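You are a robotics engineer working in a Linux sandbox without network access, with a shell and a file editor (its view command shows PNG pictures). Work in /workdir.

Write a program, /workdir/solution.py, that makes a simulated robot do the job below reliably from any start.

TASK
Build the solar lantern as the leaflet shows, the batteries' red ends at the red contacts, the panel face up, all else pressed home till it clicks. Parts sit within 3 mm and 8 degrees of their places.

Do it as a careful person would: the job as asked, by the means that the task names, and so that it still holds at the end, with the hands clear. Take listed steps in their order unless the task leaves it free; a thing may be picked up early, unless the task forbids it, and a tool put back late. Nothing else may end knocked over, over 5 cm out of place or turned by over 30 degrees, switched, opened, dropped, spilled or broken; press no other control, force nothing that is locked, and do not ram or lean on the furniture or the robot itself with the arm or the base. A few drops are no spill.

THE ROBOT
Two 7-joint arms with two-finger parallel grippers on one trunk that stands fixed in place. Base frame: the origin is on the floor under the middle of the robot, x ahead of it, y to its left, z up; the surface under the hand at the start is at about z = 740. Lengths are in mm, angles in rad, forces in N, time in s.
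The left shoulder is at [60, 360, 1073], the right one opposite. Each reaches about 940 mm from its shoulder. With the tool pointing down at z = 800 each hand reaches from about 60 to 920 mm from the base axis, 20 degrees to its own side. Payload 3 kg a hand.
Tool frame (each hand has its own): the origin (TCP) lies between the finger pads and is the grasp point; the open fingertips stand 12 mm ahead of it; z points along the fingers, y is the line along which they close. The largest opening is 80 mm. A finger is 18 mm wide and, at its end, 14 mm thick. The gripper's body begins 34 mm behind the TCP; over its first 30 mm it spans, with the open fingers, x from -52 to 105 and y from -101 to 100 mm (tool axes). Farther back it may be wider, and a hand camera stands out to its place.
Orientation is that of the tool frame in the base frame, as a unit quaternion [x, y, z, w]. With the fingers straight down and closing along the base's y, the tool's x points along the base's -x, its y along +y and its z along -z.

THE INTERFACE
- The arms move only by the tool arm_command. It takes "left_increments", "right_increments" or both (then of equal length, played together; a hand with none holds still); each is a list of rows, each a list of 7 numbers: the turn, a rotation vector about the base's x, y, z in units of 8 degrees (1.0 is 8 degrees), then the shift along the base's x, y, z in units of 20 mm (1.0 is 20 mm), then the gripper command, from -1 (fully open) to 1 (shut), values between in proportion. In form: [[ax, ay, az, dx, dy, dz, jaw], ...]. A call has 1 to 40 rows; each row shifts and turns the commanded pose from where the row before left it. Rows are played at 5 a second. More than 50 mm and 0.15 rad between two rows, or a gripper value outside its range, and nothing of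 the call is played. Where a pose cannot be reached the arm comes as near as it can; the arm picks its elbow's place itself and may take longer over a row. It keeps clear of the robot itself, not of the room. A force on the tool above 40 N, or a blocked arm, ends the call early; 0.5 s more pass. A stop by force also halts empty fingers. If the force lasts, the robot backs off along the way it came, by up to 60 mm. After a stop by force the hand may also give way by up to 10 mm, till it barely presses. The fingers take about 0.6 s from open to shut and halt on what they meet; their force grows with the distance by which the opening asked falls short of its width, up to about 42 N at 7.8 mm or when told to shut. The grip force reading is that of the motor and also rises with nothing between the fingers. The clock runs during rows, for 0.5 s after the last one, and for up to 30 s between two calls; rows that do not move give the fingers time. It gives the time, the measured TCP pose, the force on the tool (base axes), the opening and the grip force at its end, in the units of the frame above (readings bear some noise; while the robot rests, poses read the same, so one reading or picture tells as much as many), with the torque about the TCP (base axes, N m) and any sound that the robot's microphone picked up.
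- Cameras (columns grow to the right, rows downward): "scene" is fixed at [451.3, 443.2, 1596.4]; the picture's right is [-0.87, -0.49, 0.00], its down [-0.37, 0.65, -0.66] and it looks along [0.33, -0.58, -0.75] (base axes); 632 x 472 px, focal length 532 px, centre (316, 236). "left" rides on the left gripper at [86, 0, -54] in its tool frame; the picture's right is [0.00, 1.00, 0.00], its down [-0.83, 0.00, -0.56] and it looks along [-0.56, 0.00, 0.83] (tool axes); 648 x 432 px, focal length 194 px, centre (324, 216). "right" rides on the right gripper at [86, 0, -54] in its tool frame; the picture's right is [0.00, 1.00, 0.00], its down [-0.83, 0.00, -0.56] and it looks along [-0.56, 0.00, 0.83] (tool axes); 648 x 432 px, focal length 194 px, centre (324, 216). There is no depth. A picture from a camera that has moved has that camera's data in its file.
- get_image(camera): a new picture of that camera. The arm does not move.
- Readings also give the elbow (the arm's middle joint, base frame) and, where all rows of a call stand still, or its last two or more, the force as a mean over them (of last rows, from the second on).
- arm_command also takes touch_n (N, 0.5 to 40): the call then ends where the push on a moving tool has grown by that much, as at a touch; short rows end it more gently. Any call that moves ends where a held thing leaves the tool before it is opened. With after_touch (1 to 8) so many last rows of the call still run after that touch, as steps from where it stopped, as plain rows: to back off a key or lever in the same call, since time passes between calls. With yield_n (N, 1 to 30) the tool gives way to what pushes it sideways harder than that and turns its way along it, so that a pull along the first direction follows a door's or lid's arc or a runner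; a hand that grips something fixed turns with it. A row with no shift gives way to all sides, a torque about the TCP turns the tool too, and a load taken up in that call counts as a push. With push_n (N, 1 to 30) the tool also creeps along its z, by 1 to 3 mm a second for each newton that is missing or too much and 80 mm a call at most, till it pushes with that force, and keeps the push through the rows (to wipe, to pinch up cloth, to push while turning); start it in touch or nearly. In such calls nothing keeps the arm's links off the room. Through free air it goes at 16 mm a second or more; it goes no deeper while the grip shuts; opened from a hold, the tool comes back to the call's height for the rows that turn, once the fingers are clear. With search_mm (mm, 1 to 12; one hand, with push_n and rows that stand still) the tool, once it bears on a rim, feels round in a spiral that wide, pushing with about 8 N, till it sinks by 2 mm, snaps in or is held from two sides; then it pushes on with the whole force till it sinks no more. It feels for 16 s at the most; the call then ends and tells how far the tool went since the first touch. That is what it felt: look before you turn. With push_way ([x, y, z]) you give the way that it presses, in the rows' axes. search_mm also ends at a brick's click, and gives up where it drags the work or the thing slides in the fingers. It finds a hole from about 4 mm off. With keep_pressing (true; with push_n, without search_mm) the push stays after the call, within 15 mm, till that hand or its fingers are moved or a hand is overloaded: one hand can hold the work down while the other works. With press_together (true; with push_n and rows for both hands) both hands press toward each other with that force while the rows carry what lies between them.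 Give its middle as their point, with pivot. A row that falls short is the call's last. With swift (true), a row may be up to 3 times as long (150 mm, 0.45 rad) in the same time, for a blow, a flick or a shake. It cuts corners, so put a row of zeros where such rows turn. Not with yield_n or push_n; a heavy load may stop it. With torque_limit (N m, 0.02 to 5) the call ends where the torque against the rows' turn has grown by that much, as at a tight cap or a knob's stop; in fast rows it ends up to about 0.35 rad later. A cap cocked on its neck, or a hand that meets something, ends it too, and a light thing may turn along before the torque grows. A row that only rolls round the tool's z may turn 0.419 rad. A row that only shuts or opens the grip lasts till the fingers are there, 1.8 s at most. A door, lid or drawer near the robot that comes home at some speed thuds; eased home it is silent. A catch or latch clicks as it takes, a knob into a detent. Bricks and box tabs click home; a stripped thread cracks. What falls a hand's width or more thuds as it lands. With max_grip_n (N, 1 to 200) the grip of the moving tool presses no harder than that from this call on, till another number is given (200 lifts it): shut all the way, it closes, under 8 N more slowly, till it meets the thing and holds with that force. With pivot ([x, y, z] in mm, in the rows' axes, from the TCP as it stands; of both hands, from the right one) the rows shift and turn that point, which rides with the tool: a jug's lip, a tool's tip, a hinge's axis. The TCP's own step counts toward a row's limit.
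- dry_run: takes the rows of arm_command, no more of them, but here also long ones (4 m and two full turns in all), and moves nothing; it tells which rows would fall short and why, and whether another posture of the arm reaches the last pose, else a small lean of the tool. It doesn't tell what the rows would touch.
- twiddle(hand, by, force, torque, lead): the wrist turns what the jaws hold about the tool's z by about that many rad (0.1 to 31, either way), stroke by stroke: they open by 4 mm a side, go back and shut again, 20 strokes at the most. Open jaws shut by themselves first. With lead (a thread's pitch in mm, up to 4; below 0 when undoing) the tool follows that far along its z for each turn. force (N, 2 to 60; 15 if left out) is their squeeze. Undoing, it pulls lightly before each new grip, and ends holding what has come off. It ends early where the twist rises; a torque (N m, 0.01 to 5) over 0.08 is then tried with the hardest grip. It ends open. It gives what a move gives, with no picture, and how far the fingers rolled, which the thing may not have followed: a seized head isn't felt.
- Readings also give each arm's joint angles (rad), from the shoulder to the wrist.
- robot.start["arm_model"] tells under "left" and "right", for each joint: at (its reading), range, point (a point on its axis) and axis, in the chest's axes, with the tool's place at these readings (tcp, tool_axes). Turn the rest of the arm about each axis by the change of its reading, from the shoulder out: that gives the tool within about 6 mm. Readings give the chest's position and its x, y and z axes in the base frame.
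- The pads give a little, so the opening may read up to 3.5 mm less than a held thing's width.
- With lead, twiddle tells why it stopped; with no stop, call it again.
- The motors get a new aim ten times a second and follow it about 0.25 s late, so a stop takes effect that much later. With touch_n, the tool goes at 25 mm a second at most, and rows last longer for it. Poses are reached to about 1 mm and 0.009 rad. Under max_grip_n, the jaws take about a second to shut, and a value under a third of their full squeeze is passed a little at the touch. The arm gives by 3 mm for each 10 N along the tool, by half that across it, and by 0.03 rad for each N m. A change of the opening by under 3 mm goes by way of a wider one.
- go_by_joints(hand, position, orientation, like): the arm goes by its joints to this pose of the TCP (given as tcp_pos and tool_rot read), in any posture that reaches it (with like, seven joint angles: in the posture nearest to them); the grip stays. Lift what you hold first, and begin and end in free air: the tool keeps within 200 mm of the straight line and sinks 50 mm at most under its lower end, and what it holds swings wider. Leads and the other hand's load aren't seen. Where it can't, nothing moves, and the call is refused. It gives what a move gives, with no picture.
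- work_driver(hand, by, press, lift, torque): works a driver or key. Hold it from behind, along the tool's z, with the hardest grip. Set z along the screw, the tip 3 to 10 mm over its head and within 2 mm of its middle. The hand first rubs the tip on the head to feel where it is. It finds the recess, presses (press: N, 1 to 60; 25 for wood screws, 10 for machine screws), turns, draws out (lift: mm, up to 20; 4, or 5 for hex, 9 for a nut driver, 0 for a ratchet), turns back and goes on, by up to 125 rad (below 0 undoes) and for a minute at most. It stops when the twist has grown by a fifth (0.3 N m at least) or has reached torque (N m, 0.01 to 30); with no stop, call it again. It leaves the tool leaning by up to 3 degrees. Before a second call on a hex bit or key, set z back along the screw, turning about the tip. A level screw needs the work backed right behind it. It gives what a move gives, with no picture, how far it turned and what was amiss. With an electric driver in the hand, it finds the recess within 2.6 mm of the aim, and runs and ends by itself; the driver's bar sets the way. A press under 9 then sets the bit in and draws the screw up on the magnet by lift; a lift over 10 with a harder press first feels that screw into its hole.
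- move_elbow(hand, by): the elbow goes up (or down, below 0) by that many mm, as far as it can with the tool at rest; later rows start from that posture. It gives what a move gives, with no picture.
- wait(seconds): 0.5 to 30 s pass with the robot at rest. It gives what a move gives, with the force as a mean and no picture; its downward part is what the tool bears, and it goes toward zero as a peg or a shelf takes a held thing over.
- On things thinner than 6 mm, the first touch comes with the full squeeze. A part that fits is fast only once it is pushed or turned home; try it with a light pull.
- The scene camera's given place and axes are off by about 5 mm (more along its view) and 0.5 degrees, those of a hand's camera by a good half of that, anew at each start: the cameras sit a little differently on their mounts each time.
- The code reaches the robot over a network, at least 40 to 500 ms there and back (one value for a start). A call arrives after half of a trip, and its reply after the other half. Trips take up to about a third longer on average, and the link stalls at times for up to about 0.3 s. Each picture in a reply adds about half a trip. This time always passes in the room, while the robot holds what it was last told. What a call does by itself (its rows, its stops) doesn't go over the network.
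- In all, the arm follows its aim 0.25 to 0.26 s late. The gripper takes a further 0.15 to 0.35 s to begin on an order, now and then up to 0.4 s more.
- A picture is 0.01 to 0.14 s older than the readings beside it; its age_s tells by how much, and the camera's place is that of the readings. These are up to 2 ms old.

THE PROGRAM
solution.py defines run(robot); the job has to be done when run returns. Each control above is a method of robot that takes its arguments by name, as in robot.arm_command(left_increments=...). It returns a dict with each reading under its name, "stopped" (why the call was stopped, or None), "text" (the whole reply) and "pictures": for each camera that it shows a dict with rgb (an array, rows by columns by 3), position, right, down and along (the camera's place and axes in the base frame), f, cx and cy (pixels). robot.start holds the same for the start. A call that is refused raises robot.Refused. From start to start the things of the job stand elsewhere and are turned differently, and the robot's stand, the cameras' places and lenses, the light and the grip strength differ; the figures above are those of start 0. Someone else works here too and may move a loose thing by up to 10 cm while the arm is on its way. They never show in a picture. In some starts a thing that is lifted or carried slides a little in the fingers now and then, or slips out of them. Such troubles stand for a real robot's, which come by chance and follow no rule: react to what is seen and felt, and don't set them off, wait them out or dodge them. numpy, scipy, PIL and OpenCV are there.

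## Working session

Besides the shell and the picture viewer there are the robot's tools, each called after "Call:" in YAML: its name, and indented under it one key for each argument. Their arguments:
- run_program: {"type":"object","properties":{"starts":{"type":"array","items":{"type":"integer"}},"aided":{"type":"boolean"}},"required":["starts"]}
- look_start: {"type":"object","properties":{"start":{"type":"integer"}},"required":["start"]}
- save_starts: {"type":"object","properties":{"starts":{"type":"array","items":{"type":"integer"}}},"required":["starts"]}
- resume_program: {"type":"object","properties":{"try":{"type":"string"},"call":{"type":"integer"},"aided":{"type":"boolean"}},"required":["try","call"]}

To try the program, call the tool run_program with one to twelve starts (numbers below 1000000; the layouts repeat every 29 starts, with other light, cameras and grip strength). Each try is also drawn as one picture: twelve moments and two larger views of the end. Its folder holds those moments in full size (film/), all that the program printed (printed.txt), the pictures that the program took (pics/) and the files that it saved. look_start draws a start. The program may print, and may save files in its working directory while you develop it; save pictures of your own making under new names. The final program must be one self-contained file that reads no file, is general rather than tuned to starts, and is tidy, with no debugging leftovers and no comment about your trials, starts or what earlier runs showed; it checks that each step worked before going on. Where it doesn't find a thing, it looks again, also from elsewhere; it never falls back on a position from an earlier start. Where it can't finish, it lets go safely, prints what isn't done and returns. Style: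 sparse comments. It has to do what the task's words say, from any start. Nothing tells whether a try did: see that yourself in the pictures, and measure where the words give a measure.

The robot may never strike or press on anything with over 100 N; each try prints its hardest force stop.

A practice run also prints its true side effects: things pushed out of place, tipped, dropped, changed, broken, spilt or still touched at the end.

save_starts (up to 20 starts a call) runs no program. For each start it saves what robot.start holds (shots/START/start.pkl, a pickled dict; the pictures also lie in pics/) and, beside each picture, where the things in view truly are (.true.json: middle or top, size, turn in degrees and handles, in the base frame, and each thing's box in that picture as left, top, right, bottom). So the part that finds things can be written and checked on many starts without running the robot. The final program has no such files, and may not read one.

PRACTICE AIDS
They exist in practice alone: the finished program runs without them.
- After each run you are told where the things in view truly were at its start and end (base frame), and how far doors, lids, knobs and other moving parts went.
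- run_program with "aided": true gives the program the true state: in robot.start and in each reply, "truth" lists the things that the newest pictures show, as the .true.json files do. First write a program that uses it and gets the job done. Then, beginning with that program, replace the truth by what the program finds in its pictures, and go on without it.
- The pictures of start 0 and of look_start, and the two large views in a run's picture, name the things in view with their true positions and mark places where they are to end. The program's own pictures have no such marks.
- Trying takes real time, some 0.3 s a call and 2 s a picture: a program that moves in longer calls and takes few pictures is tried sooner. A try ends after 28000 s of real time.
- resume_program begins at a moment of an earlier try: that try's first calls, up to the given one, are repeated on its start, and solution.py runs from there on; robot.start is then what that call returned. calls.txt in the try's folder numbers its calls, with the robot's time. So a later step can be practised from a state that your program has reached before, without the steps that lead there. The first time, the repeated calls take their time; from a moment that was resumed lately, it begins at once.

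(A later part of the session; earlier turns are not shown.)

```bash
cd /workdir; cat src/a_geom.py src/b_shapes.py
```

```text
"""Builds the solar lantern: batteries, lamp, shade, posts, roof, panel, frame.

Parts are found by fitting box-and-rod models to the hand cameras' pictures.
Lengths are in mm, angles in degrees, poses are 4 x 4 matrices in the base frame.
"""
import itertools

import cv2
import numpy as np
from scipy.spatial.transform import Rotation

TABLE = 740.0
UP = np.array([0.0, 0.0, 1.0])
HANDS = ('left', 'right')
WOOD, GREEN, GOLD, RED, BLUE, PALE, DARK, ANY = range(8)


class Trouble(Exception):
    """A step did not work."""


# ---------------------------------------------------------------- geometry

def pose(p=(0, 0, 0), turn=(0, 0, 0)):
    T = np.eye(4)
    T[:3, :3] = Rotation.from_rotvec(np.radians(turn)).as_matrix()
    T[:3, 3] = p
    return T


def spin(yaw):
    return pose(turn=(0, 0, yaw))


def inv(T):
    return np.linalg.inv(T)


def apply(T, points):
    return np.asarray(points, float) @ T[:3, :3].T + T[:3, 3]


def shifted(T, d):
    return pose(d) @ T


def raised(T, dz):
    return shifted(T, dz * UP)


def turned(T, turn, about):
    return pose(about, turn) @ pose(-np.asarray(about)) @ T


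def unit(v):
    return v / np.maximum(np.sqrt((v * v).sum(-1, keepdims=True)), 1e-9)


def turn_between(A, B):
    return np.degrees(Rotation.from_matrix(B[:3, :3] @ A[:3, :3].T).as_rotvec())


def distance(A, B):
    return np.linalg.norm(A[:3, 3] - B[:3, 3])


def wrap(angle):
    return (angle + 180) % 360 - 180


DOWN = pose(turn=(0, 180, 0))


class Solids:
    """Boxes and rods (round about their own z), each with a pose, half sizes and a colour."""

    def __init__(self, T, half, rod, colour):
        self.T, self.half, self.rod, self.colour = T, half, rod, colour

    def __add__(self, other):
        return Solids(*(np.concatenate(pair) for pair in zip(vars(self).values(), vars(other).values())))

    def __getitem__(self, keep):
        return Solids(*(a[keep] for a in vars(self).values()))

    def moved(self, T):
        return Solids(T @ self.T, self.half, self.rod, self.colour)

    def grown(self, d):
        return Solids(self.T, self.half + d, self.rod, self.colour)

    def lowest(self):
        upright = np.abs(self.T[:, 2, :3]) * self.half
        across = np.where(self.rod, np.hypot(upright[:, 0], upright[:, 1]), upright[:, 0] + upright[:, 1])
        return (self.T[:, 2, 3] - across - upright[:, 2]).min()

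    def highest(self):
        return -self.moved(DOWN).lowest()

    def corners(self):
        signs = np.array(list(itertools.product((1, -1), repeat=3)))
        return (self.T[:, None, :3, 3] + (signs * self.half[:, None]) @ self.T[:, :3, :3].transpose(0, 2, 1)).reshape(-1, 3)

    def cast(self, eye, points):
        """First hit of each ray (1 is at its point, inf is none) and the colour there."""
        rays, to = points - eye, self.T[:, :3, 3] - eye
        ways = unit(rays)
        middle = unit(ways.sum(0))
        cone = np.arccos(np.clip((ways @ middle).min(initial=1), -1, 1))
        size = np.linalg.norm(self.half, axis=1) / np.linalg.norm(to, axis=1)
        s = self[(size >= 1) | (np.arccos(np.clip(unit(to) @ middle, -1, 1)) < cone + np.arcsin(np.minimum(size, 1)))]
        if not len(s.T) or not len(points):
            return np.full(len(points), np.inf), np.full(len(points), WOOD)
        axes = s.T[:, :3, :3].transpose(2, 0, 1)
        o = (axes * (eye - s.T[:, :3, 3])).sum(2)[..., None]
        d = (axes.reshape(-1, 3) @ rays.T).reshape(3, len(s.T), -1) + 1e-12
        centre, spread = -o / d, s.half.T[..., None] / np.abs(d)
        near, far = (centre - spread).max(0), (centre + spread).min(0)
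        r = s.rod
        if r.any():
            o, d = o[:2, r], d[:2, r]
            A, B = (d * d).sum(0), (o * d).sum(0)
            square = B * B - A * ((o * o).sum(0) - s.half[r, :1] ** 2)
            root = np.sqrt(np.maximum(square, 0))
            near[r] = np.maximum(near[r], (-B - root) / A)
            far[r] = np.where(square > 0, np.minimum(far[r], (-B + root) / A), -1)
        t = np.where((near < far) & (near > 0), near, np.inf)
        first = t.min(0)
        return first, np.where(np.isfinite(first), s.colour[t.argmin(0)], WOOD)

    def gap(self, other, enough=40.0):
        """A lower bound of the distance to other solids, by separating axes."""
        d = other.T[None, :, :3, 3] - self.T[:, None, :3, 3]
        spans = [np.einsum('mij,mj->mi', np.abs(s.T[:, :3, :3]), s.half) for s in (self, other)]
        i, j = np.nonzero((np.abs(d) - spans[0][:, None] - spans[1][None]).max(2) < enough)
        if not len(i):
            return enough
        A, B = self.T[i, :3, :3], other.T[j, :3, :3]
        a, b = A.transpose(0, 2, 1), B.transpose(0, 2, 1)
        crossed = np.cross(a[:, :, None], b[:, None]).reshape(-1, 9, 3)
        axes = unit(np.concatenate([a, b, crossed, d[i, j, None]], 1))
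        apart = np.abs(axes @ d[i, j, :, None])[..., 0]
        for solids, k, R in ((self, i, A), (other, j, B)):
            e = np.abs(axes @ R) * solids.half[k, None]
            apart -= e[..., 2] + np.where(solids.rod[k, None], np.hypot(e[..., 0], e[..., 1]), e[..., 0] + e[..., 1])
        apart[np.linalg.norm(axes, axis=2) < 0.5] = -np.inf
        return min(enough, apart.max(1).min())


NOTHING = Solids(np.zeros((0, 4, 4)), np.zeros((0, 3)), np.zeros(0, bool), np.zeros(0, int))


def box(colour, x, y, z, rod=False):
    """A solid between limits; a single number stands for plus and minus that much."""
    lo, hi = np.array([sorted(v) if np.ndim(v) else (-v, v) for v in (x, y, z)], float).T
    return Solids(pose((lo + hi) / 2)[None], ((hi - lo) / 2)[None], np.array([rod]), np.array([colour]))


def rod(colour, radius, z, x=0, y=0):
    return box(colour, (x - radius, x + radius), (y - radius, y + radius), z, rod=True)


def join(solids):
    return sum(solids, NOTHING)


def fourfold(solids):
    return join(solids.moved(spin(a)) for a in (0, 90, 180, 270))


def walls(colour, inner, outer, z):
    return fourfold(box(colour, (inner, outer), outer, z))


def gripper(width):
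    fingers = join(box(DARK, 9, (s * width / 2, s * (width / 2 + 14)), (-6, 12))
                   + box(PALE, 10.5, (s * width / 2, s * (width / 2 + 27)), (-34, -6)) for s in (1, -1))
    return fingers + PALM


PALM = (box(PALE, 24, 102, (-50, -34)) + box(PALE, 33, 103, (-104, -50)) + box(DARK, (-52, -29), 35, (-82, -45))
        + box(DARK, (30, 106), 16, (-82, -46)) + rod(PALE, 58, (-270, -104)))


# ---------------------------------------------------------------- the parts

class Kind:
    """A sort of thing, with z up and 0 at its underside.

    key is its main colour and hint the colour it is searched by; it looks the same after a turn by period.
    """

    def __init__(self, name, solids, key, period, hint=None):
        self.name, self.solids, self.key, self.period, self.hint = name, solids, key, period, hint or key
        self.bites, self.press, self.gentle = [], 0, False

    def handled(self, width, bites, entry, wide=16, narrow=10, round_grip=False):
        """bites are heights on the part, depths in the pads and perhaps a shift along x and another width; the best first.

        entry is its way from first touch to home. The jaws are wider than it by wide to take it, by narrow to let go.
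        """
        self.width, self.bites, self.entry = width, [bite + (0, width)[len(bite) - 2:] for bite in bites], entry
        self.wide, self.narrow, self.round_grip = wide, narrow, round_grip

    def latched(self, press, top, flank=None, gentle=False):
        """It clicks home under press at most; a gentle part clicks onto another part, not onto the foot.

        top and flank give the opening, x and z for pressing on it with the fingertips.
        """
        self.press, self.top, self.flank, self.gentle = press, top, flank, gentle


SIGNS = list(itertools.product((1, -1), (1, -1)))
ON_SIDE = pose(turn=(0, 90, 0))
OTHER_END = pose((0, 0, 118), (180, 0, 0))

FOOT = Kind('foot', box(GREEN, 52, 52, (0, 16)) + box(DARK, 29.5, 29.5, (16, 18.7))
            + fourfold(rod(DARK, 4.2, (16, 16.1), 42, 42))
            + join(box(RED if a > 0 else PALE, (25.8 * a, 28 * a), (10 * b, 22 * b), (18.7, 33)) for a, b in SIGNS),
            GREEN, 360)
BATTERY = Kind('battery', (rod(DARK, 7, (-24.4, 9.6)) + rod(RED, 7, (9.6, 22.8))).moved(raised(ON_SIDE, 7)), RED, 360)
LAMP = Kind('lamp unit', box(PALE, 33, 33, (0, 26.5)) + box(PALE, 23.8, 23.8, (26.5, 33)) + rod(PALE, 9, (33, 67)), PALE, 90)
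SHADE = Kind('shade', walls(PALE, 24.6, 27, (0, 66)) + walls(GREEN, 24.6, 27, (66, 72)), PALE, 90, GREEN)
POST = Kind('post', rod(GOLD, 3.9, (3.5, 114.5)) + rod(GOLD, 2, (0, 118)), GOLD, 0)
ROOF = Kind('roof', box(GREEN, 52, 52, (7.5, 13)) + box(GREEN, 22.2, 22.2, (0.5, 22.5)) + fourfold(
    rod(ANY, 5, (13, 13.1), 42, 42) + box(GREEN, (14.8, 24.8), (22.8, 24.8), (13, 27))
    + box(GREEN, (22.8, 24.8), (14.8, 24.8), (13, 27))), GREEN, 90)
PANEL = Kind('solar panel', box(DARK, 22, 22, (0, 2.9)) + box(ANY, 22, 22, (2.9, 3)) + box(BLUE, 20.5, 20.5, (3, 3.05)),
             BLUE, 180)
FRAME = Kind('panel frame', walls(GOLD, 26, 29, (0, 14.5)) + walls(GOLD, 19.5, 29, (14.5, 17)), GOLD, 90)
REST = Kind('parts rest', box(PALE, 85, 40, (0, 6)), PALE, 360, BLUE)
HOLDER = Kind('post holder', box(PALE, 85, 25, (0, 25)), PALE, 180, GOLD)
LEAFLET = Kind('leaflet', box(ANY, 210, (0, 4), (0, 305)).moved(pose((0, 0, 2), (-30, 0, 0))), PALE, 360)

BATTERY.handled(14, [(7, 7), (7, 8.5), (7, 9.7), (7, 7, 13), (7, 7, -13)], entry=14, narrow=4)
LAMP.handled(18, [(56, 0), (60, 0), (56, 4), (13, 14, 0, 66), (13, 24, 0, 66)], entry=18, wide=20, round_grip=True)
SHADE.handled(54, [(58, 0), (63, 0), (12, 0)], entry=8)
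POST.handled(8, [(98, 0), (104, 0), (104, 4), (98, 8.9), (108, 8.9), (78, 8.9), (59, 8.9)], entry=12, wide=14, narrow=8,
             round_grip=True)
ROOF.handled(44, [(19, 7), (19, 8.5), (3.5, 9)], entry=9)
PANEL.handled(44, [(1.5, 9.8), (1.5, 11.3)], entry=5, narrow=8)
FRAME.handled(58, [(11, 5), (11, 8), (6, 5)], entry=15, wide=14)

BATTERY.latched(12, top=(0, -7, 14))
LAMP.latched(15, top=(0, 0, 67), flank=(0, 30, 29))
SHADE.latched(12, top=(40, 0, 72), flank=(0, 27, 28), gentle=True)
POST.latched(10, top=(0, 0, 118))
ROOF.latched(12, top=(68, 0, 13), gentle=True)
FRAME.latched(12, top=(38, 0, 17), gentle=True)

STEPS = [(BATTERY, pose((0, 15, 20))), (BATTERY, pose((0, -15, 20))), (LAMP, pose((0, 0, 16))), (SHADE, pose((0, 0, 42))),
         *[(POST, pose((42 * a, 42 * b, 4))) for a, b in SIGNS],
         (ROOF, pose((0, 0, 107.5))), (PANEL, pose((0, 0, 130.3))), (FRAME, pose((0, 0, 120.5)))]
LOADS = {REST: [(BATTERY, pose((x, 0, 6), (0, 0, 90))) for x in (-15, -60)] + [(PANEL, pose((45, 0, 15)))],
         HOLDER: [(POST, pose((x, 0, 5))) for x in (-60, -20, 20, 60)]}


class Thing:
    """A thing in the room. What it carries moves with it."""

    def __init__(self, kind, T):
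        self.kind, self.T, self.load, self.carrier, self.clicked = kind, T, [], None, False

    def family(self):
        return [self] + self.load

    def solids(self, T=None):
        own = join(t.kind.solids.moved(t.T) for t in self.family())
        return own if T is None else own.moved(T @ inv(self.T))

    def middle(self):
        return self.kind.solids.moved(self.T).T[:, :3, 3].mean(0)

    def misfit(self, T):
        """How far its farthest corner is from where it would be in the pose T."""
        corners = self.kind.solids.corners()
        return np.linalg.norm(apply(self.T, corners) - apply(T, corners), axis=1).max()

    def put(self, T):
        change = T @ inv(self.T)
        for t in self.family():
            t.T = change @ t.T

    def ride(self, carrier):
        if self.carrier:
            self.carrier.load.remove(self)
        self.carrier = carrier
        if carrier:
            carrier.load.append(self)
```

```bash
cd /workdir; cat src/e_plan.py
```

```text
# ---------------------------------------------------------------- planning

HOVER = 70


def grips(kind):
    """Tool poses in a part's own frame from all round, with a cost and the part's width for each."""
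    turns = range(0, 360, 15 if kind.round_grip else 180 if kind is BATTERY else 90)
    swings = np.array([tool((0, 0, 0), 0, lean) for lean in range(-180, 180, 5)])
    bites = [(pose((x, 0, height), yaw * UP) @ swings @ pose((0, 0, -depth)), 0.4 * i + 13 * (x != 0 or width != kind.width), width)
             for i, (height, depth, x, width) in enumerate(kind.bites) for yaw in turns if width == kind.width or yaw % 90 == 0]
    poses, costs, widths = zip(*bites)
    return np.concatenate(poses), np.repeat(costs, len(swings)), np.repeat(widths, len(swings))


def burden(hand, T):
    """The strain of a tool pose and of one well over it; inf where the hand would meet the table."""
    low = (T[..., 2, :3] @ PALM[:4].corners().T).min(-1) + T[..., 2, 3]
    return np.where(low > TABLE + 8, strain(hand, T) + strain(hand, raised(T, HOVER)) / 4, np.inf)


def alike(kind, T):
    """All poses in which a part looks as it does in T."""
    return [T @ spin(yaw) for yaw in range(0, 360, kind.period or 15)]


def backed(T, length):
    """The tool drawn back upwards, along the faces of its pads."""
    return shifted(T, length * unit(UP - T[2, 1] * T[:3, 1]))


def crowding(T, opening, others, own):
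    """A cost of going down to a tool pose; inf where the hand would touch something."""
    hand = gripper(opening)
    fingers, palm = (join(part.moved(backed(T, dz)) for dz in (0, 15, 35, HOVER)) for part in (hand[:4], hand[4:]))
    tips = min(fingers.gap(others + own, 8), fingers.lowest() - TABLE)
    rest = min(palm.gap(others, 25), palm.gap(own, 25) + 3, palm.lowest() - TABLE - 3)
    if tips < 0.6 or rest < 5:
        return np.inf
    return 1 / tips + 15 / rest


def taking(T, width, part, others):
    """The cost of taking a part at a tool pose, and the opening for it."""
    if not part.carrier and gripper(width)[:4].moved(T).gap(others, 1) < 0.3:
        return np.inf, 0
    return min((crowding(T, opening, others, part.solids()) + extra, opening)
               for opening, extra in ((min(80, width + part.kind.wide), 0), (width + 6, 2)))


class Plan:
    def __init__(self, cost, arm, part, grasp, width, opening, goal):
        self.cost, self.arm, self.part, self.grasp, self.goal = cost, arm, part, grasp, goal
        self.width, self.opening, self.seat, self.origin = width, opening, None, part.T


def hover(goal, others):
    """How high over its goal a part is clear of all that stands round it."""
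    near = others[np.linalg.norm(others.T[:, :2, 3] - goal[:2, 3], axis=1) < 130]
    return max(50, near.highest() + 24 - goal[2, 3]) if len(near.T) else 50


def plans(arm, part, goals, others):
    """Ways for an arm to bring a part to one of the goals, the best first."""
    kind, hand, goals = part.kind, arm.hand, np.array(goals)
    grasps, costs, widths = grips(kind)
    picks = part.T @ grasps
    costs = costs + burden(hand, picks) + 8 * np.abs(picks[:, 2, 1])
    keep = np.isfinite(costs) & (np.abs(picks[:, 2, 1]) < 0.75) & (picks[:, 2, 3] > TABLE + 5)
    grasps, picks, costs, widths = grasps[keep], picks[keep], costs[keep], widths[keep]
    places = goals[None] @ grasps[:, None]
    costs = (costs[:, None] + burden(hand, places) + strain(hand, raised(places, hover(goals[0], others))) / 100
             + np.abs(twist(hand, places)[1] - twist(hand, picks)[1][:, None]) / 300
             + (ramp(picks[:, 0, 0], 0, 1)[:, None] + ramp(places[..., 0, 0], 0, 1)) / 3)
    found, at_pick, at_place = [], {}, {}
    for i, j in zip(*np.unravel_index(np.argsort(costs, axis=None), costs.shape)):
        if np.isinf(costs[i, j]) or len(found) >= 4 and costs[i, j] + 1.4 > found[3].cost:
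            break
        if i not in at_pick:
            at_pick[i] = taking(picks[i], widths[i], part, others)
        if np.isinf(at_pick[i][0]):
            continue
        spot = tuple(np.round(places[i, j], 2).ravel() + 0.0)
        if spot not in at_place:
            opening = widths[i] + (2 if kind is BATTERY else kind.narrow + 2)
            at_place[spot] = crowding(places[i, j], opening, others, part.solids(goals[j]))
        cost = costs[i, j] + at_pick[i][0] + at_place[spot]
        if np.isfinite(cost):
            found.append(Plan(cost, arm, part, grasps[i], widths[i], at_pick[i][1], goals[j]))
            found.sort(key=lambda plan: plan.cost)
    return found[:4]


def thumbings(arms, part, others):
    """Arms, openings, poses and ways for pressing on a seated part from above or aslant; the best first."""
    rated, kind = [], part.kind
    styles = [(kind.top, range(-30, 31, 15), 0, -UP)]
    if kind.flank:
        styles.append((kind.flank, (-50, -55, -60, -65), 9, unit(np.array([-1.0, 0, -1]))))
    for ((opening, x, z), leans, edge, way), G in itertools.product(styles, alike(kind, part.T)):
        hand = gripper(opening)
        for T in (G @ tool((x, 0, z), 0, lean) @ pose((-edge, 0, -12)) for lean in leans):
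            room = min(min(hand.moved(T @ pose((0, 0, -back))).gap(others, 12) for back in (2, 20, 40, HOVER)),
                       hand[4:].moved(T).gap(others + part.solids(), 12), hand.moved(T).lowest() - TABLE)
            rated += [(strain(arm.hand, T) + 8 / room + distance(arm.T, T) / 100 + np.linalg.norm(turn_between(arm.T, T)) / 200,
                       arm, opening, T, G[:3, :3] @ way) for arm in arms if room > 0.3]
    return [r[1:] for r in sorted(rated, key=lambda r: r[0]) if np.isfinite(r[0])]


def pulls(part, others):
    """Slides that take a part farther into the open and into easy reach; the best first."""
    tall = others[others.T[:, 2, 3] > TABLE + 35]

    def plight(pull):
        solids, end = part.solids(shifted(part.T, pull)), part.middle() + pull
        far = min(stretch(hand, tool(end)) for hand in HANDS)
        return max(0, far - 660) + max(0, 620 - end[0]) - solids.gap(tall, 110) - solids.gap(others, 25)

    rated, now = [], plight(np.zeros(3))
    for yaw, length in itertools.product(range(0, 360, 15), (35, 70, 110)):
        pull = length * spin(yaw)[:3, 0]
        gaps = [part.solids(shifted(part.T, k * pull)).gap(others, 3) for k in (0, 0.1, 0.25, 0.5, 0.75, 1)]
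        if min(gaps) > min(gaps[0], 2) - 2 and plight(pull) < now - 8:
            rated.append((plight(pull), len(rated), pull))
    return [pull for _, _, pull in sorted(rated)]


def rakings(arms, part, others):
    """Yields arms, poses and pulls for raking a part out with the shut fingertips, behind it or on top of it."""
    solids, hand = part.solids(), gripper(0)
    half = np.ptp(part.kind.solids.corners(), axis=0) / 2
    spots = [part.middle()] + [part.middle() + k * half[i] * part.T[:3, i] for k in (0.45, -0.45, 0.85, -0.85)
                               for i in range(3) if half[i] > 15 and abs(part.T[2, i]) < 0.5]
    floor = max(TABLE, solids.lowest()) + 1
    turns = [tool((0, 0, 0), yaw, lean) @ pose((0, 0, -12)) for yaw in range(0, 360, 15) for lean in (0, 15, -15, 30, -30, 45)]
    turns = np.array([raised(T, -hand[:4].moved(T).lowest()) for T in turns])
    choices = itertools.product(enumerate(pulls(part, others)), enumerate(spots), (True, False))
    for (_, pull), (_, spot), behind in sorted(choices, key=lambda c: c[0][0] + 2 * c[1][0] - 8 * c[2]):
        tips = [np.r_[(spot - back * unit(pull))[:2], floor] for back in (20, 30, 42, 56, 72) * behind]
        tips = [tip for tip in tips if rod(DARK, 15, (0, 40)).moved(pose(tip)).gap(solids) > 0]
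        if behind and not tips:
            continue
        poses = shifted(turns, tips[0] if behind else np.r_[spot[:2], floor])
        costs = np.array([strain(arm.hand, poses) + strain(arm.hand, shifted(poses, pull)) for arm in arms])
        for i in np.argsort(costs.min(0))[:np.isfinite(costs.min(0)).sum()]:
            T = poses[i]
            path = T, shifted(T, pull / 2), shifted(T, pull), raised(T, 30), raised(T, HOVER)
            if all(PALM.moved(G).gap(others, 7) > 6 and hand[:4].moved(G).gap(others, 2) > 1 for G in path) and (
                    PALM.moved(T).lowest() > TABLE + 6 and PALM.moved(T).gap(solids) > 3):
                yield arms[costs[:, i].argmin()], T, pull
                break


def passage(arm, goal, others, floor=0):
    """The lowest clear way to a tool pose: up, across and down."""
    body = gripper(max(arm.width, arm.opening))
    if arm.held:
        body = body + arm.held.solids(inv(arm.grasp))
    start = arm.aim
    lifts = sorted(itertools.product((0, 25, 50, 80, 120, 170), repeat=2), key=lambda pair: 1.2 * pair[0] + pair[1])
    for margin, (up, down) in itertools.product((22, 12, 4), lifts):
        A, B = raised(start, max(up, floor - start[2, 3])), raised(goal, max(down, floor - goal[2, 3]))
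        poses = between(arm.hand, A, B, 14)
        if (stretch(arm.hand, np.array(poses)) < 716).all() and all(
                body.moved(T).gap(others, margin) >= margin and body.moved(T).lowest() > TABLE + margin for T in poses):
            return [A] * int(distance(A, start) > 0) + [B] * int(distance(B, goal) > 0) + [goal]
    return []


def viewpoints(hand, place, others):
    """A few poses from which a hand's camera sees a place from different sides."""
    rated, body = [], gripper(80)
    points = place + np.array([(x, y, 6) for x, y, _ in square(15, 15)])
    for yaw, away, height, lean in itertools.product(range(-180, 180, 15), (0, 60, 120, 200), (890, 925, 970), (0, 20, 40)):
        T = tool(apply(pose((*place[:2], height), yaw * UP), (-away, 0, 0)), yaw, lean)
        camera = T @ MOUNT
        view = unit(place - camera[:3, 3])
        cost = strain(hand, T) / 6 + np.linalg.norm(place - camera[:3, 3]) / 100 + 3 * ramp(view[2], -0.65, -0.3)
        if np.isfinite(cost) and view @ camera[:3, 2] > 0.85 and body.moved(T).gap(others, 45) >= 45:
            rated.append((cost + 4 * (others.cast(camera[:3, 3], points)[0] < 0.95).mean(), view, T))
    chosen = []
    while rated and len(chosen) < 4:
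        chosen.append(min(rated, key=lambda r: r[0] + sum(3 * ramp(r[1] @ c[1], 0.5, 1) ** 2 for c in chosen)))
        rated = [r for r in rated if r[1] @ chosen[-1][1] < 0.97]
    return sorted((T for _, _, T in chosen), key=lambda T: twist(hand, T)[1])


def lookouts(hand, part, holder, width, drop, screens, others):
    """Poses from which a hand's camera sees a held part from the side, now and lower by drop; the best first."""
    low, body, rated = part.middle() - drop * UP, gripper(80), []
    points = outline(part.solids(), part.middle() + 300 * holder[:3, 1], 8)[0]
    grip = gripper(width).moved(holder)
    for yaw, away, height, lean in itertools.product(range(-120, 121, 15), (160, 200, 250, 310), (865, 900, 945), (20, 40)):
        T = tool(apply(pose((*low[:2], height), yaw * UP), (-away, 0, 0)), yaw, lean)
        eye = apply(T, MOUNT[:3, 3])
        view = unit(low - eye)
        cost = (strain(hand, T) / 6 + np.linalg.norm(low - eye) / 100 + 4 * (1 - abs(view @ holder[:3, 1]))
                + ramp(view[2], -0.15, 0))
        if np.isfinite(cost) and unit(part.middle() - eye) @ T[:3, 2] > 0.45 and body.moved(T).gap(others, 20) >= 20:
            hidden = [((screens + grip.moved(down)).cast(eye, apply(down, points))[0] < 0.99).mean()
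                      for down in (np.eye(4), pose(-drop * UP))]
            rated.append((cost + 3 * sum(hidden), len(rated), T))
    spread = []
    for _, _, T in sorted(rated):
        if all(distance(T, other) > 55 for other in spread):
            spread.append(T)
    return spread
```

```bash
cd /workdir; sed -n 1,330p src/f_job.py
```

```text
# ---------------------------------------------------------------- the job

SURVEY = {'left': (680, 80, 950), 'right': (680, -230, 950)}
LOOKOUTS = [('right', (660, -80, 960), 0), ('left', (680, 200, 960), 20), ('right', (680, -380, 960), -20),
            ('left', (720, 60, 960), -70), ('right', (720, -220, 960), 70), ('left', (560, 40, 1020), -10)]
CRUISE = 925
SURE = 0.5


def lies(kind):
    """The ways in which a thing can lie on the table."""
    ways = [ON_SIDE] if kind is POST else [np.eye(4), ON_SIDE] if kind is SHADE else [np.eye(4)]
    return [raised(T, TABLE - kind.solids.moved(T).lowest()) for T in ways]


def new_thing(kind):
    thing = Thing(kind, raised(np.eye(4), TABLE))
    for part, place in LOADS.get(kind, []):
        Thing(part, thing.T @ place).ride(thing)
    return thing


class Job:
    def __init__(self, robot):
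        self.link = Link(robot)
        self.arms = [Arm(self.link, hand) for hand in HANDS]
        self.things, self.steps = [], list(STEPS)
        self.foot = self.plan = self.astray = None

    def others(self, *things):
        left_out = [t for thing in things if thing for t in thing.family()]
        return join(t.kind.solids.moved(t.T) for t in self.things if t not in left_out)

    def partner(self, arm):
        return self.arms[arm is self.arms[0]]

    def look(self, arm):
        reply = self.link.call('get_image', camera=arm.hand)
        robot = arm.solids()[:-2] + self.partner(arm).solids()
        return Picture(arm.camera, reply['pictures'][arm.hand], arm.T[:3, 3], robot)

    def travel(self, arm, goal, floor=0):
        way = passage(arm, goal, self.others(arm.held) + self.partner(arm).solids().grown(10), floor)
        if not way:
            raise Trouble(f'no clear way for the {arm.hand} arm')
        arm.move(*way)

    def park(self, arm):
        goal = tool(PARK[arm.hand])
        try:
            if distance(arm.T, goal) > 30 and not arm.folded():
                self.travel(arm, goal, CRUISE)
        except Trouble as trouble:
            print(f'{trouble}; going by the joints')
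        if distance(arm.T, goal) > 30 or arm.folded():
            arm.play(arm.route([raised(arm.aim, max(0, 1030 - arm.aim[2, 3]))], 30))
            arm.unfold(goal)

    # ---- finding things

    def survey(self):
        """Calibrates each hand's camera on the things in view, then finds them all."""
        pictures, found = [], {}
        kinds = (ROOF, FOOT, FRAME, REST, SHADE, LAMP, HOLDER)
        for arm in self.arms:
            self.park(self.partner(arm))
            arm.opening, views = 80, []
            for yaw in (-70, -35, 0, 35, 70):
                arm.move(tool(SURVEY[arm.hand], yaw + MID_TWIST[arm.hand] / 4))
                views.append(self.look(arm))
            views = [views[i] for i in (2, 1, 3, 0, 4)]
            self.things = [find_leaflet(views[:1], NOTHING)[1]]
            for kind in kinds:
                thing = new_thing(kind)
                if hunt(thing, [thing.T], views[:1], self.others()) > 0.6:
                    self.things += thing.family()
            marks = [t for t in self.things[1:] if not t.carrier and np.linalg.norm(t.T[:3, 3] - views[0].eye) < 420]
            if len(marks) < 2:
                raise Trouble(f'too little in view of the {arm.hand} camera')
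            for n in range(2, 6):
                fit(marks, views[:n], self.others(*marks), camera=arm.camera)
            pictures += views
            found.update((t.kind, t) for t in marks)
        self.things = [find_leaflet(pictures[::2], NOTHING)[1]] + [t for thing in found.values() for t in thing.family()]
        for kind in kinds:
            if kind not in found:
                thing = new_thing(kind)
                self.things += thing.family()
                self.search(thing, pictures[::2])
        self.foot = next(t for t in self.things if t.kind is FOOT)
        # The nearest post comes last: its seat is the easiest to fill with a post that has fallen.
        posts = sorted((step for step in STEPS if step[0] is POST), key=lambda step: -(self.foot.T @ step[1])[0, 3])
        self.steps = [posts.pop(0) if step[0] is POST else step for step in STEPS]

    def look_round(self):
        """Yields pictures of the table from many places."""
        for hand, place, yaw in LOOKOUTS:
            arm = self.arms[HANDS.index(hand)]
            if not self.partner(arm).held:
                self.park(self.partner(arm))
                self.travel(arm, tool(place, yaw), CRUISE)
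                yield self.look(arm)

    def look_at(self, place):
        """Pictures of a place from several sides."""
        arm, pictures = self.arms[int(place[1] < -50)], []
        self.park(self.partner(arm))
        if arm.folded():
            self.park(arm)
        arm.opening = 80
        for T in viewpoints(arm.hand, place, self.others()):
            way = passage(arm, T, self.others().grown(15))
            if way and arm.reaches(way):
                arm.move(*way)
                pictures.append(self.look(arm))
        return pictures

    def search(self, thing, pictures):
        """Finds a thing that stands on the table, if need be from other places."""
        before, lie = thing.T, lies(thing.kind)[:1]
        for pic in itertools.chain(pictures[-1:], self.look_round()):
            pictures = [other for other in pictures[-5:] if other is not pic] + [pic]
            if hunt(thing, lie, pictures, self.others(thing)) > SURE:
                return
            thing.put(before)
        raise Trouble(f'cannot find the {thing.kind.name}')

    def retrieve(self, part, guesses):
        """Finds a part that has gone astray, however it lies."""
        part.ride(None)
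        others, centre, best = self.others(part), np.r_[part.middle()[:2], TABLE + 20], (SURE, None, None)
        part.put(shifted(part.T, centre - part.middle()))
        for wide in (False, True):
            pictures = list(self.look_round()) if wide else self.look_at(centre)
            for place in strays(part.kind, pictures, others) if pictures else []:
                close = pictures if not wide and np.linalg.norm(place - centre) < 45 else self.look_at(place)
                if len(close) < 2:
                    continue
                place = min(strays(part.kind, close, others) or [place], key=lambda p: np.linalg.norm(p - place))
                found = [(tumbled(part, place, guesses, close, others), part.T, close)]
                if hunt(part, lies(part.kind), close, others, reach=40):
                    found.append((sureness(part, close, others) + 0.06, part.T, close))
                best = max([best] + found, key=lambda f: f[0])
                if best[0] > 0.65:
                    break
            if best[0] > 0.65 - 0.15 * wide and best[2]:
                part.put(best[1])
                if part.kind is PANEL:
                    read_lines(part, best[2])
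                return
        raise Trouble(f'cannot find the {part.kind.name}')

    def follow(self, thing, pic, least):
        """Looks for a thing that has been moved a little way; returns whether it was found."""
        before = thing.T
        found = hunt(thing, [before], [pic], self.others(thing), reach=140) > least
        if found and thing.kind.period % 360 or found and any(t.kind is LAMP for t in thing.load):
            turns = [thing.T @ spin(yaw) for yaw in range(0, 360, thing.kind.period % 360 or 90)]
            thing.put(min(turns, key=lambda T: np.linalg.norm(turn_between(T, before))))
        if not found:
            thing.put(before)
        return found

    def locate(self, thing, pic):
        """Measures a thing that should be in the picture."""
        before = thing.T
        if thing.carrier:
            self.locate(thing.carrier, pic)
            score, share = likeness(thing.solids(), thing.kind.key, [pic], self.others(thing))
            if score[0] > SURE or share < 0.2:
                return
        elif settle(thing, [pic], self.others(thing)) > SURE:
            return
        else:
            thing.put(before)
            if self.follow(thing, pic, SURE):
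                return
        if thing.kind.bites:
            self.retrieve(thing, [before])
        else:
            self.search(thing, [pic])

    def review(self, pic, wanted=None):
        """Checks that things are still where they were; returns how far the most moved one went."""
        before = [t.T for t in self.things]
        for thing in self.things:
            if thing.carrier or thing.kind is LEAFLET or wanted in thing.family() or any(thing is a.held for a in self.arms):
                continue
            score, share = likeness(thing.solids(), thing.kind.key, [pic], self.others(thing))
            if share > 0.6 and score[0] < 0.5 and np.linalg.norm(thing.T[:3, 3] - pic.eye) < 450:
                self.follow(thing, pic, max(SURE, score[0] + 0.2))
        if wanted:
            self.locate(wanted, pic)
        return max(distance(t.T, T) for t, T in zip(self.things, before))

    # ---- choosing

    def loose(self):
        return [t for t in self.things if t.kind.bites and t.carrier is not self.foot]

    def ways(self, part, goals, without=None):
        others, T, found = self.others(part, without), part.T, []
        for part.T in [T @ OTHER_END, T] if part.kind is POST and not part.carrier else [T]:
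            found += [plan for arm in self.arms for plan in plans(arm, part, goals, others)]
        return sorted(found, key=lambda plan: plan.cost)

    def free_spots(self, part, near, yaw):
        """Poses on the table with room all round."""
        others, rated = self.others(part), []
        lie = spin(yaw) @ lies(part.kind)[0]
        middle = part.solids(lie).T[:, :3, 3].mean(0) * (1, 1, 0)
        for x, y in itertools.product(range(585, 800, 30), range(-420, 330, 30)):
            T = shifted(lie, (x, y, 0) - middle)
            room = part.solids(T).gap(others, 90)
            if room > 22:
                rated.append((np.hypot(x - near[0], y - near[1]) - 3 * room, x, y, T))
        return [r[-1] for r in sorted(rated, key=lambda r: r[:3])]

    def relays(self, part, goals):
        """Ways to set a part down where it can be taken afresh, with the cost of both legs."""
        found, T = [], part.T
        for turn in (0, 45, -45):
            for spot in self.free_spots(part, (620, goals[0][1, 3]), heading(goals[0] @ DOWN) + turn)[:16:2]:
                first = self.ways(part, alike(part.kind, spot))[:1]
                part.T = spot
                second = self.ways(part, goals)[:1] if first else []
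                part.T = T
                if second:
                    first[0].cost += second[0].cost + 3
                    found += first
        return found

    def clearings(self, part, goals):
        """Ways to move a loose neighbour that is in the hand's way."""
        found = []
        for other in self.loose():
            if other.carrier or other is part or min(distance(other.T, part.T), distance(other.T, goals[0])) > 200:
                continue
            then = self.ways(part, goals, other)[:1] or self.ways(part, [raised(part.T, 60)], other)[:1]
            if not then or self.ways(part, [raised(part.T, 60)]) and not self.ways(part, goals, other):
                continue
            spots = [T for T in self.free_spots(other, other.T[:2, 3], heading(other.T @ DOWN))
                     if min(distance(T, part.T), distance(T, goals[0])) > 170]
            for first in self.ways(other, [G for T in spots[:6] for G in alike(other.kind, T)])[:1] if spots else []:
                first.cost += then[0].cost + 5
                found.append(first)
        return found

    def rescues(self, part):
        """Ways to bring a part that is of no use as it lies into the open, as upright as a hand can turn it."""
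        spots, rolls = self.free_spots(part, (650, part.T[1, 3]), 0), range(0, 360, 15 if part.kind is POST else 90)
        for lean, drop in ((0, 0), (25, 0), (45, 0), (45, 25), (65, 0), (65, 25), (80, 45), (90, 0)):
            if not spots or lean and (part.kind in (POST, BATTERY) or lean > tilt(part.T @ DOWN) - 30):
                break
            place = part.solids(spots[0]).T[:, :3, 3].mean(0)
            goals = [spin(yaw) @ pose(turn=(0, lean, 0)) @ lies(part.kind)[0] @ spin(roll)
                     for yaw in range(0, 360, 30) for roll in rolls]
            goals = [shifted(T, place - part.solids(T).T[:, :3, 3].mean(0)) for T in goals]
            found = self.ways(part, [raised(T, TABLE + drop - part.solids(T).lowest()) for T in goals])
            if found:
                return found
        return []

    def reachable(self, options):
        """The cheapest of the plans that the robot itself says it can reach."""
        for plan in sorted(options, key=lambda plan: plan.cost)[:12]:
            arm, pick, place = plan.arm, plan.origin @ plan.grasp, plan.goal @ plan.grasp
            way = [backed(pick, HOVER), pick, raised(place, HOVER), place]
            self.park(self.partner(arm))
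            if arm.folded() or not arm.reaches(way):
                self.park(arm)
                if not arm.reaches(way):
                    continue
            plan.part.T = plan.origin
            return plan
        return None

    def choose(self, parts, seat):
        """The next move towards filling a seat with one of the parts, if there is one."""
        goals = alike(parts[0].kind, self.foot.T @ seat)
        options = [plan for part in parts for plan in self.ways(part, goals)]
        for plan in options:
            plan.seat = inv(self.foot.T) @ plan.goal
        plan = self.reachable([plan for plan in options if plan.cost < 12 or plan.part.kind is POST])
        if not plan:
            plan = self.reachable(options + [plan for part in parts
                                             for plan in self.relays(part, goals) + self.clearings(part, goals)])
        return plan or self.reachable([plan for part in parts if not part.carrier for plan in self.rescues(part)])

    # ---- handling

    def rake(self, part):
        """Draws a part that no hand can take into the open, and finds it there; returns whether it could."""
        for arm, T, pull in itertools.islice(rakings(self.arms, part, self.others(part)), 8):
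            height = part.solids().highest() - TABLE + 10
            self.park(self.partner(arm))
            arm.opening = 0
            route = passage(arm, raised(T, max(height, HOVER)), self.others() + self.partner(arm).solids())
            if route and arm.reaches(route + [T, shifted(T, pull)]):
                arm.move(*route, raised(T, height))
                arm.feel(height + 5, 2, 1.2)
                arm.play(arm.route([shifted(arm.aim, pull)], 2.5, ease=False), push_n=2.5, push_way=[0, 0, -1])
                arm.move(raised(arm.aim, HOVER), step=12)
                self.retrieve(part, [shifted(part.T, pull), part.T])
                return True
        return False

    def approach(self, kind, seat):
        """Brings a hand over the part to be moved next, and sees that it is still there."""
        for _ in range(10):
            parts, lantern = [t for t in self.loose() if t.kind is kind], self.foot.solids()
            parts = [t for t in parts if not t.carrier and t.solids().gap(lantern) < 4] or parts
            plan = self.choose(parts, seat)
            if not plan:
                if any(self.rake(t) for t in parts if not t.carrier):
                    continue
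                for pic in self.look_round():
                    self.review(pic)
                raise Trouble(f'no way to bring the {kind.name} to its place')
            arm, part = plan.arm, plan.part
            arm.opening = plan.opening
            pick = part.T @ plan.grasp
            over = backed(pick, max(HOVER, CRUISE - 25 - pick[2, 3]))
            self.travel(arm, over, CRUISE - 25)
            if self.review(self.look(arm), part) > 6 or distance(arm.T, over) > 10:
                continue
            arm.move(backed(part.T @ plan.grasp, 38), step=25)
            before = part.T
```

```bash
cd /workdir; sed -n 330,610p src/f_job.py
```

```text
            before = part.T
            self.locate(part, self.look(arm))
            if distance(before, part.T) < 6 and distance(arm.T, part.T @ plan.grasp) < 50:
                return plan
        raise Trouble(f'the {kind.name} does not stay put')

    def take(self, plan):
        arm, part = plan.arm, plan.part
        pick, plan.origin, self.astray = part.T @ plan.grasp, part.T, part
        arm.move(backed(pick, 30), step=10)
        if arm.feel(27, 4, 4, (pick - backed(pick, 1))[:3, 3]):
            raise Trouble(f'the fingers met something over the {part.kind.name}')
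        arm.move(pick, step=1.5)
        for _ in range(3):
            if abs(arm.T[2, 3] - pick[2, 3]) < 0.7:
                break
            arm.move(backed(pick, 1.5), pick, step=1.5)
        arm.jaws(0)
        if abs(arm.width - plan.width + 1) > 3:
            raise Trouble(f'the grip on the {part.kind.name} is {arm.width} mm wide')
        part.ride(None)
        arm.bite = plan.width
        arm.held, arm.grasp, self.astray = part, plan.grasp @ pose((inv(pick) @ arm.T)[:3, 3] * (1, 0, 1)), None
        arm.move(raised(arm.aim, 30), step=10)

    def target(self, plan):
        return plan.goal if plan.seat is None else self.foot.T @ plan.seat

    def carry(self, plan):
        """Takes the held part to well over its goal, and sees that nothing there has moved."""
        arm, part = plan.arm, plan.part
        for _ in range(4):
            goal = self.target(plan)
            self.travel(arm, raised(goal, hover(goal, self.others(part))) @ arm.grasp)
            if self.review(self.look(arm), None if plan.seat is None else self.foot) < 8:
                return
        raise Trouble('things do not stay put')

    def watch(self, plan):
        """Brings the other hand to where its camera sees the held part from the side; returns the arms that see it."""
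        arm, part, helper = plan.arm, plan.part, self.partner(plan.arm)
        drop = part.T[2, 3] - self.target(plan)[2, 3] - part.kind.entry
        hands = join(arm.solids().moved(pose(-dz * UP)).grown(15) for dz in (0, drop / 2, drop + 15))
        others = self.others() + hands + forearm(arm.T, np.array(arm.state[arm.hand + '_elbow']))
        helper.opening = 80
        for T in lookouts(helper.hand, part, arm.T, arm.width, drop, self.others(part), others)[:12]:
            way = passage(helper, T, others)
            if way and helper.reaches(way):
                helper.move(*way)
                return [arm, helper]
        return [arm]

    def view_lantern(self, arms):
        """Pictures of the lantern, each camera tied to it so that its errors drop out."""
        foot, before = self.foot, self.foot.T
        pictures = [self.look(arm) for arm in arms]
        if settle(foot, pictures, self.others(foot)) < SURE:
            foot.put(before)
            raise Trouble('the lantern is not where it was')
        for pic in pictures:
            T = foot.T
            fit([foot], [pic], self.others(foot), (1, 1, 0.5, 0.01, 0.01, 0.3), radii=(2, 1.5))
            pic.given = T @ inv(foot.T) @ pic.given
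            foot.put(T)
        return pictures

    def measure(self, plan, arms):
        """Sees how the part sits in the fingers."""
        arm, part = plan.arm, plan.part
        pictures = [self.look(a) for a in arms] if plan.seat is None else self.view_lantern(arms)
        arm.check_grip()
        if in_fingers(part, arm.T, plan.width, pictures, self.others(part)) > SURE:
            arm.grasp = inv(part.T) @ arm.T
        part.put(arm.T @ inv(arm.grasp))

    def lower(self, arm, seat):
        """Lowers the held part till it can drop into its seat; returns whether it got there.

        Pressed in while gripped, it would wrench the joints below it.
        """
        part, kind = arm.held, arm.held.kind
        for force in (2, 2, 2.5, 2.5):
            bottom = arm.solids().lowest() + 2 if kind is PANEL else part.T[2, 3]
            left = bottom - seat[2, 3] - (6 if kind is ROOF else 2.6)
            if left < 0.8 or not arm.feel(left, force, 0.7) or part.T[2, 3] - seat[2, 3] < kind.entry - 2.5:
                return True
        return False

    def press(self, arm, seat):
        """Presses the held part home; returns whether it went in."""
        part, kind, snaps = arm.held, arm.held.kind, self.link.snaps
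        arm.feel(kind.entry + 10, 3, 1.4)
        arm.push(kind.press, 8)
        if self.link.snaps == snaps and part.T[2, 3] - seat[2, 3] < kind.entry - 3:
            arm.push(kind.press + 8, 10)
        arm.push(1, 7)
        return self.link.snaps > snaps or part.T[2, 3] - seat[2, 3] < kind.entry / 2

    def insert(self, plan, arms):
        """Brings the held part into its seat."""
        arm, part, kind = plan.arm, plan.part, plan.part.kind
        for nudge in ((0, 0), (0, 0), (1.2, 0), (-1.2, 0), (0, 1.2), (0, -1.2)):
            arm.move(raised(self.target(plan), kind.entry + 9) @ arm.grasp, step=18)
            self.measure(plan, arms)
            seat, snaps = self.target(plan), self.link.snaps
            arm.move(seat @ pose((*nudge, kind.entry + 4)) @ arm.grasp, step=3)
            entered = self.lower(arm, seat) if kind.gentle or kind is PANEL else self.press(arm, seat)
            part.clicked = self.link.snaps > snaps
            if part.clicked:
                return
            arm.check_grip()
            if entered:
                return
            arm.move(raised(arm.aim, 10), step=5)
        raise Trouble(f'the {kind.name} does not go in')

    def let_go(self, arm):
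        part, arm.held = arm.held, None
        arm.jaws(min(80, arm.bite + part.kind.narrow))
        arm.move(raised(arm.aim, HOVER), step=16)

    def confirm(self, plan, arms):
        """Whether the part that was let go is seen in its seat."""
        part = plan.part
        pictures = self.view_lantern(arms)
        part.put(self.target(plan))
        fit([part], pictures, self.others(part), (2, 2, 2, 3, 3, 3), radii=(5, 3, 2, 1.5), leeway=1)
        sure = max(sureness(part, [pic], self.others(part)) for pic in pictures)
        return sure > SURE and part.misfit(self.target(plan)) < 5

    def book(self, part, step, T):
        """Counts a part as in its seat."""
        self.steps, self.astray = [other for other in self.steps if other is not step], None
        part.put(T)
        part.ride(self.foot)

    def deliver(self, plan):
        """Takes the held part to its goal."""
        arm, part = plan.arm, plan.part
        self.carry(plan)
        arms = self.watch(plan)
        self.measure(plan, arms)
        if plan.seat is None:
            arm.move(raised(plan.goal, 8) @ arm.grasp, step=12)
            arm.feel(14, 2.5, 1.2)
            part.put(plan.goal)
            self.let_go(arm)
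            if part.kind is not POST and tilt(plan.goal @ DOWN) > 5:
                self.retrieve(part, [])
            return
        self.insert(plan, arms)
        self.astray = part
        self.let_go(arm)
        if not part.clicked and not self.confirm(plan, arms):
            raise Trouble(f'the {part.kind.name} is not seen in its seat')
        self.book(part, self.steps[0], self.target(plan))

    def put_back(self, plan):
        """Returns the held part to where it was taken from."""
        arm, part = plan.arm, plan.part
        self.travel(arm, raised(plan.origin, hover(plan.origin, self.others(part))) @ arm.grasp)
        arm.move(raised(plan.origin, 30) @ arm.grasp, step=12)
        arm.feel(36, 2.5, 1.4)
        self.astray = part
        self.let_go(arm)

    def recover(self, plan):
        """Gets the hands clear after a mishap, and finds a part that has gone astray."""
        arm, part = plan.arm, plan.part
        if arm.held and arm.lost():
            arm.held, self.astray = None, part
        if not arm.held:
            arm.jaws(min(80, max(arm.width, plan.width + part.kind.narrow)))
        arm.move(raised(arm.aim, max(20, CRUISE - arm.aim[2, 3])), step=16)
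        if not self.astray:
            return
        steps = list(itertools.takewhile(lambda step: step[0] is part.kind, self.steps))
        self.retrieve(part, [plan.origin] + [self.foot.T @ seat for _, seat in steps])
        self.astray = None
        for step, yaw in itertools.product(steps, (0, 90) if part.kind is PANEL else (0,)):
            for T in alike(part.kind, self.foot.T @ step[1] @ spin(yaw)):
                if part.misfit(raised(T, np.clip(part.T[2, 3] - T[2, 3], 0, part.kind.entry - 4))) < 3.5:
                    return self.book(part, step, T)

    # ---- pressing home

    def unlatched(self):
        """How many of the seated parts have not clicked, or have popped loose again."""
        return sum(t.kind.press > 0 for t in self.foot.load) - self.link.snaps + self.link.pops

    def thumb(self, part, force):
        """Presses on a seated part with the fingertips, if a hand can get at it."""
        for arm, opening, T, way in thumbings(self.arms, part, self.others(part))[:6]:
            near = shifted(T, -8 * way)
            far = near @ pose((0, 0, -45))
            self.park(self.partner(arm))
            arm.opening = opening
            route = passage(arm, far, self.others() + self.partner(arm).solids())
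            if route and arm.reaches(route + [near, T]):
                arm.move(*route)
                arm.move(near, step=12)
                snaps = self.link.snaps
                if arm.feel(16, 2, 0.6, way) and self.link.snaps == snaps:
                    arm.coax(force, way)
                if not part.clicked and self.link.snaps == snaps:
                    arm.push(part.kind.press + 8, 10)
                    arm.push(1, 7)
                part.clicked |= self.link.snaps > snaps
                arm.move(shifted(arm.aim, -8 * way), far, step=8)
                return

    def fasten(self):
        """Presses on the seated parts till every joint has been heard to close; the lamp's pops most readily."""
        parts = [t for t in self.foot.load[::-1] if t.kind.press]
        lamp = [t for t in parts if t.kind is LAMP]
        order = ([t for t in parts if not t.clicked] + lamp + [t for t in parts if t.kind.gentle] + lamp
                 + [t for t in parts if t.kind is POST])
        for force, part in itertools.product((3.5, 5, 7), order):
            if self.unlatched() > 0:
                self.thumb(part, force if part.clicked else 8)
        if self.unlatched() > 0:
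            print(f'Not done: a click is missing after the {self.foot.load[-1].kind.name}')
        self.link.snaps += self.unlatched()

    # ---- the whole

    def fill(self):
        """Fills the next seat of the lantern, whatever goes wrong on the way."""
        count, trouble, failures = len(self.steps), None, 0
        for _ in range(12):
            try:
                if trouble and self.plan:
                    self.recover(self.plan)
                trouble = None
                if len(self.steps) < count:
                    return self.fasten()
                if self.plan and self.plan.arm.held and failures >= 2:
                    self.put_back(self.plan)
                    self.recover(self.plan)
                if not (self.plan and self.plan.arm.held):
                    self.plan, failures = self.approach(*self.steps[0]), 0
                    self.take(self.plan)
                self.deliver(self.plan)
            except Trouble as mishap:
                print(f'{mishap}; trying again')
                trouble, failures = mishap, failures + 1
                if failures > 4:
                    break
        raise Trouble(trouble or 'too many tries')

    def withdraw(self):
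        """Sets down what is still held and takes the hands clear."""
        for arm in sorted(self.arms, key=lambda arm: arm.held is not None):
            for move in (self.put_back, None, None) if arm.held else (None, None):
                try:
                    if move:
                        move(self.plan)
                    elif arm.held:
                        arm.feel(arm.solids().lowest() - TABLE, 2.5, 4)
                        self.let_go(arm)
                    else:
                        self.park(arm)
                except Trouble as trouble:
                    print(trouble)


def run(robot):
    job = Job(robot)
    try:
        job.survey()
        while job.steps:
            job.fill()
    except Trouble as trouble:
        print(f'Not done: {", ".join(kind.name for kind, _ in job.steps) or "pressing home"} ({trouble})')
    job.withdraw()
```

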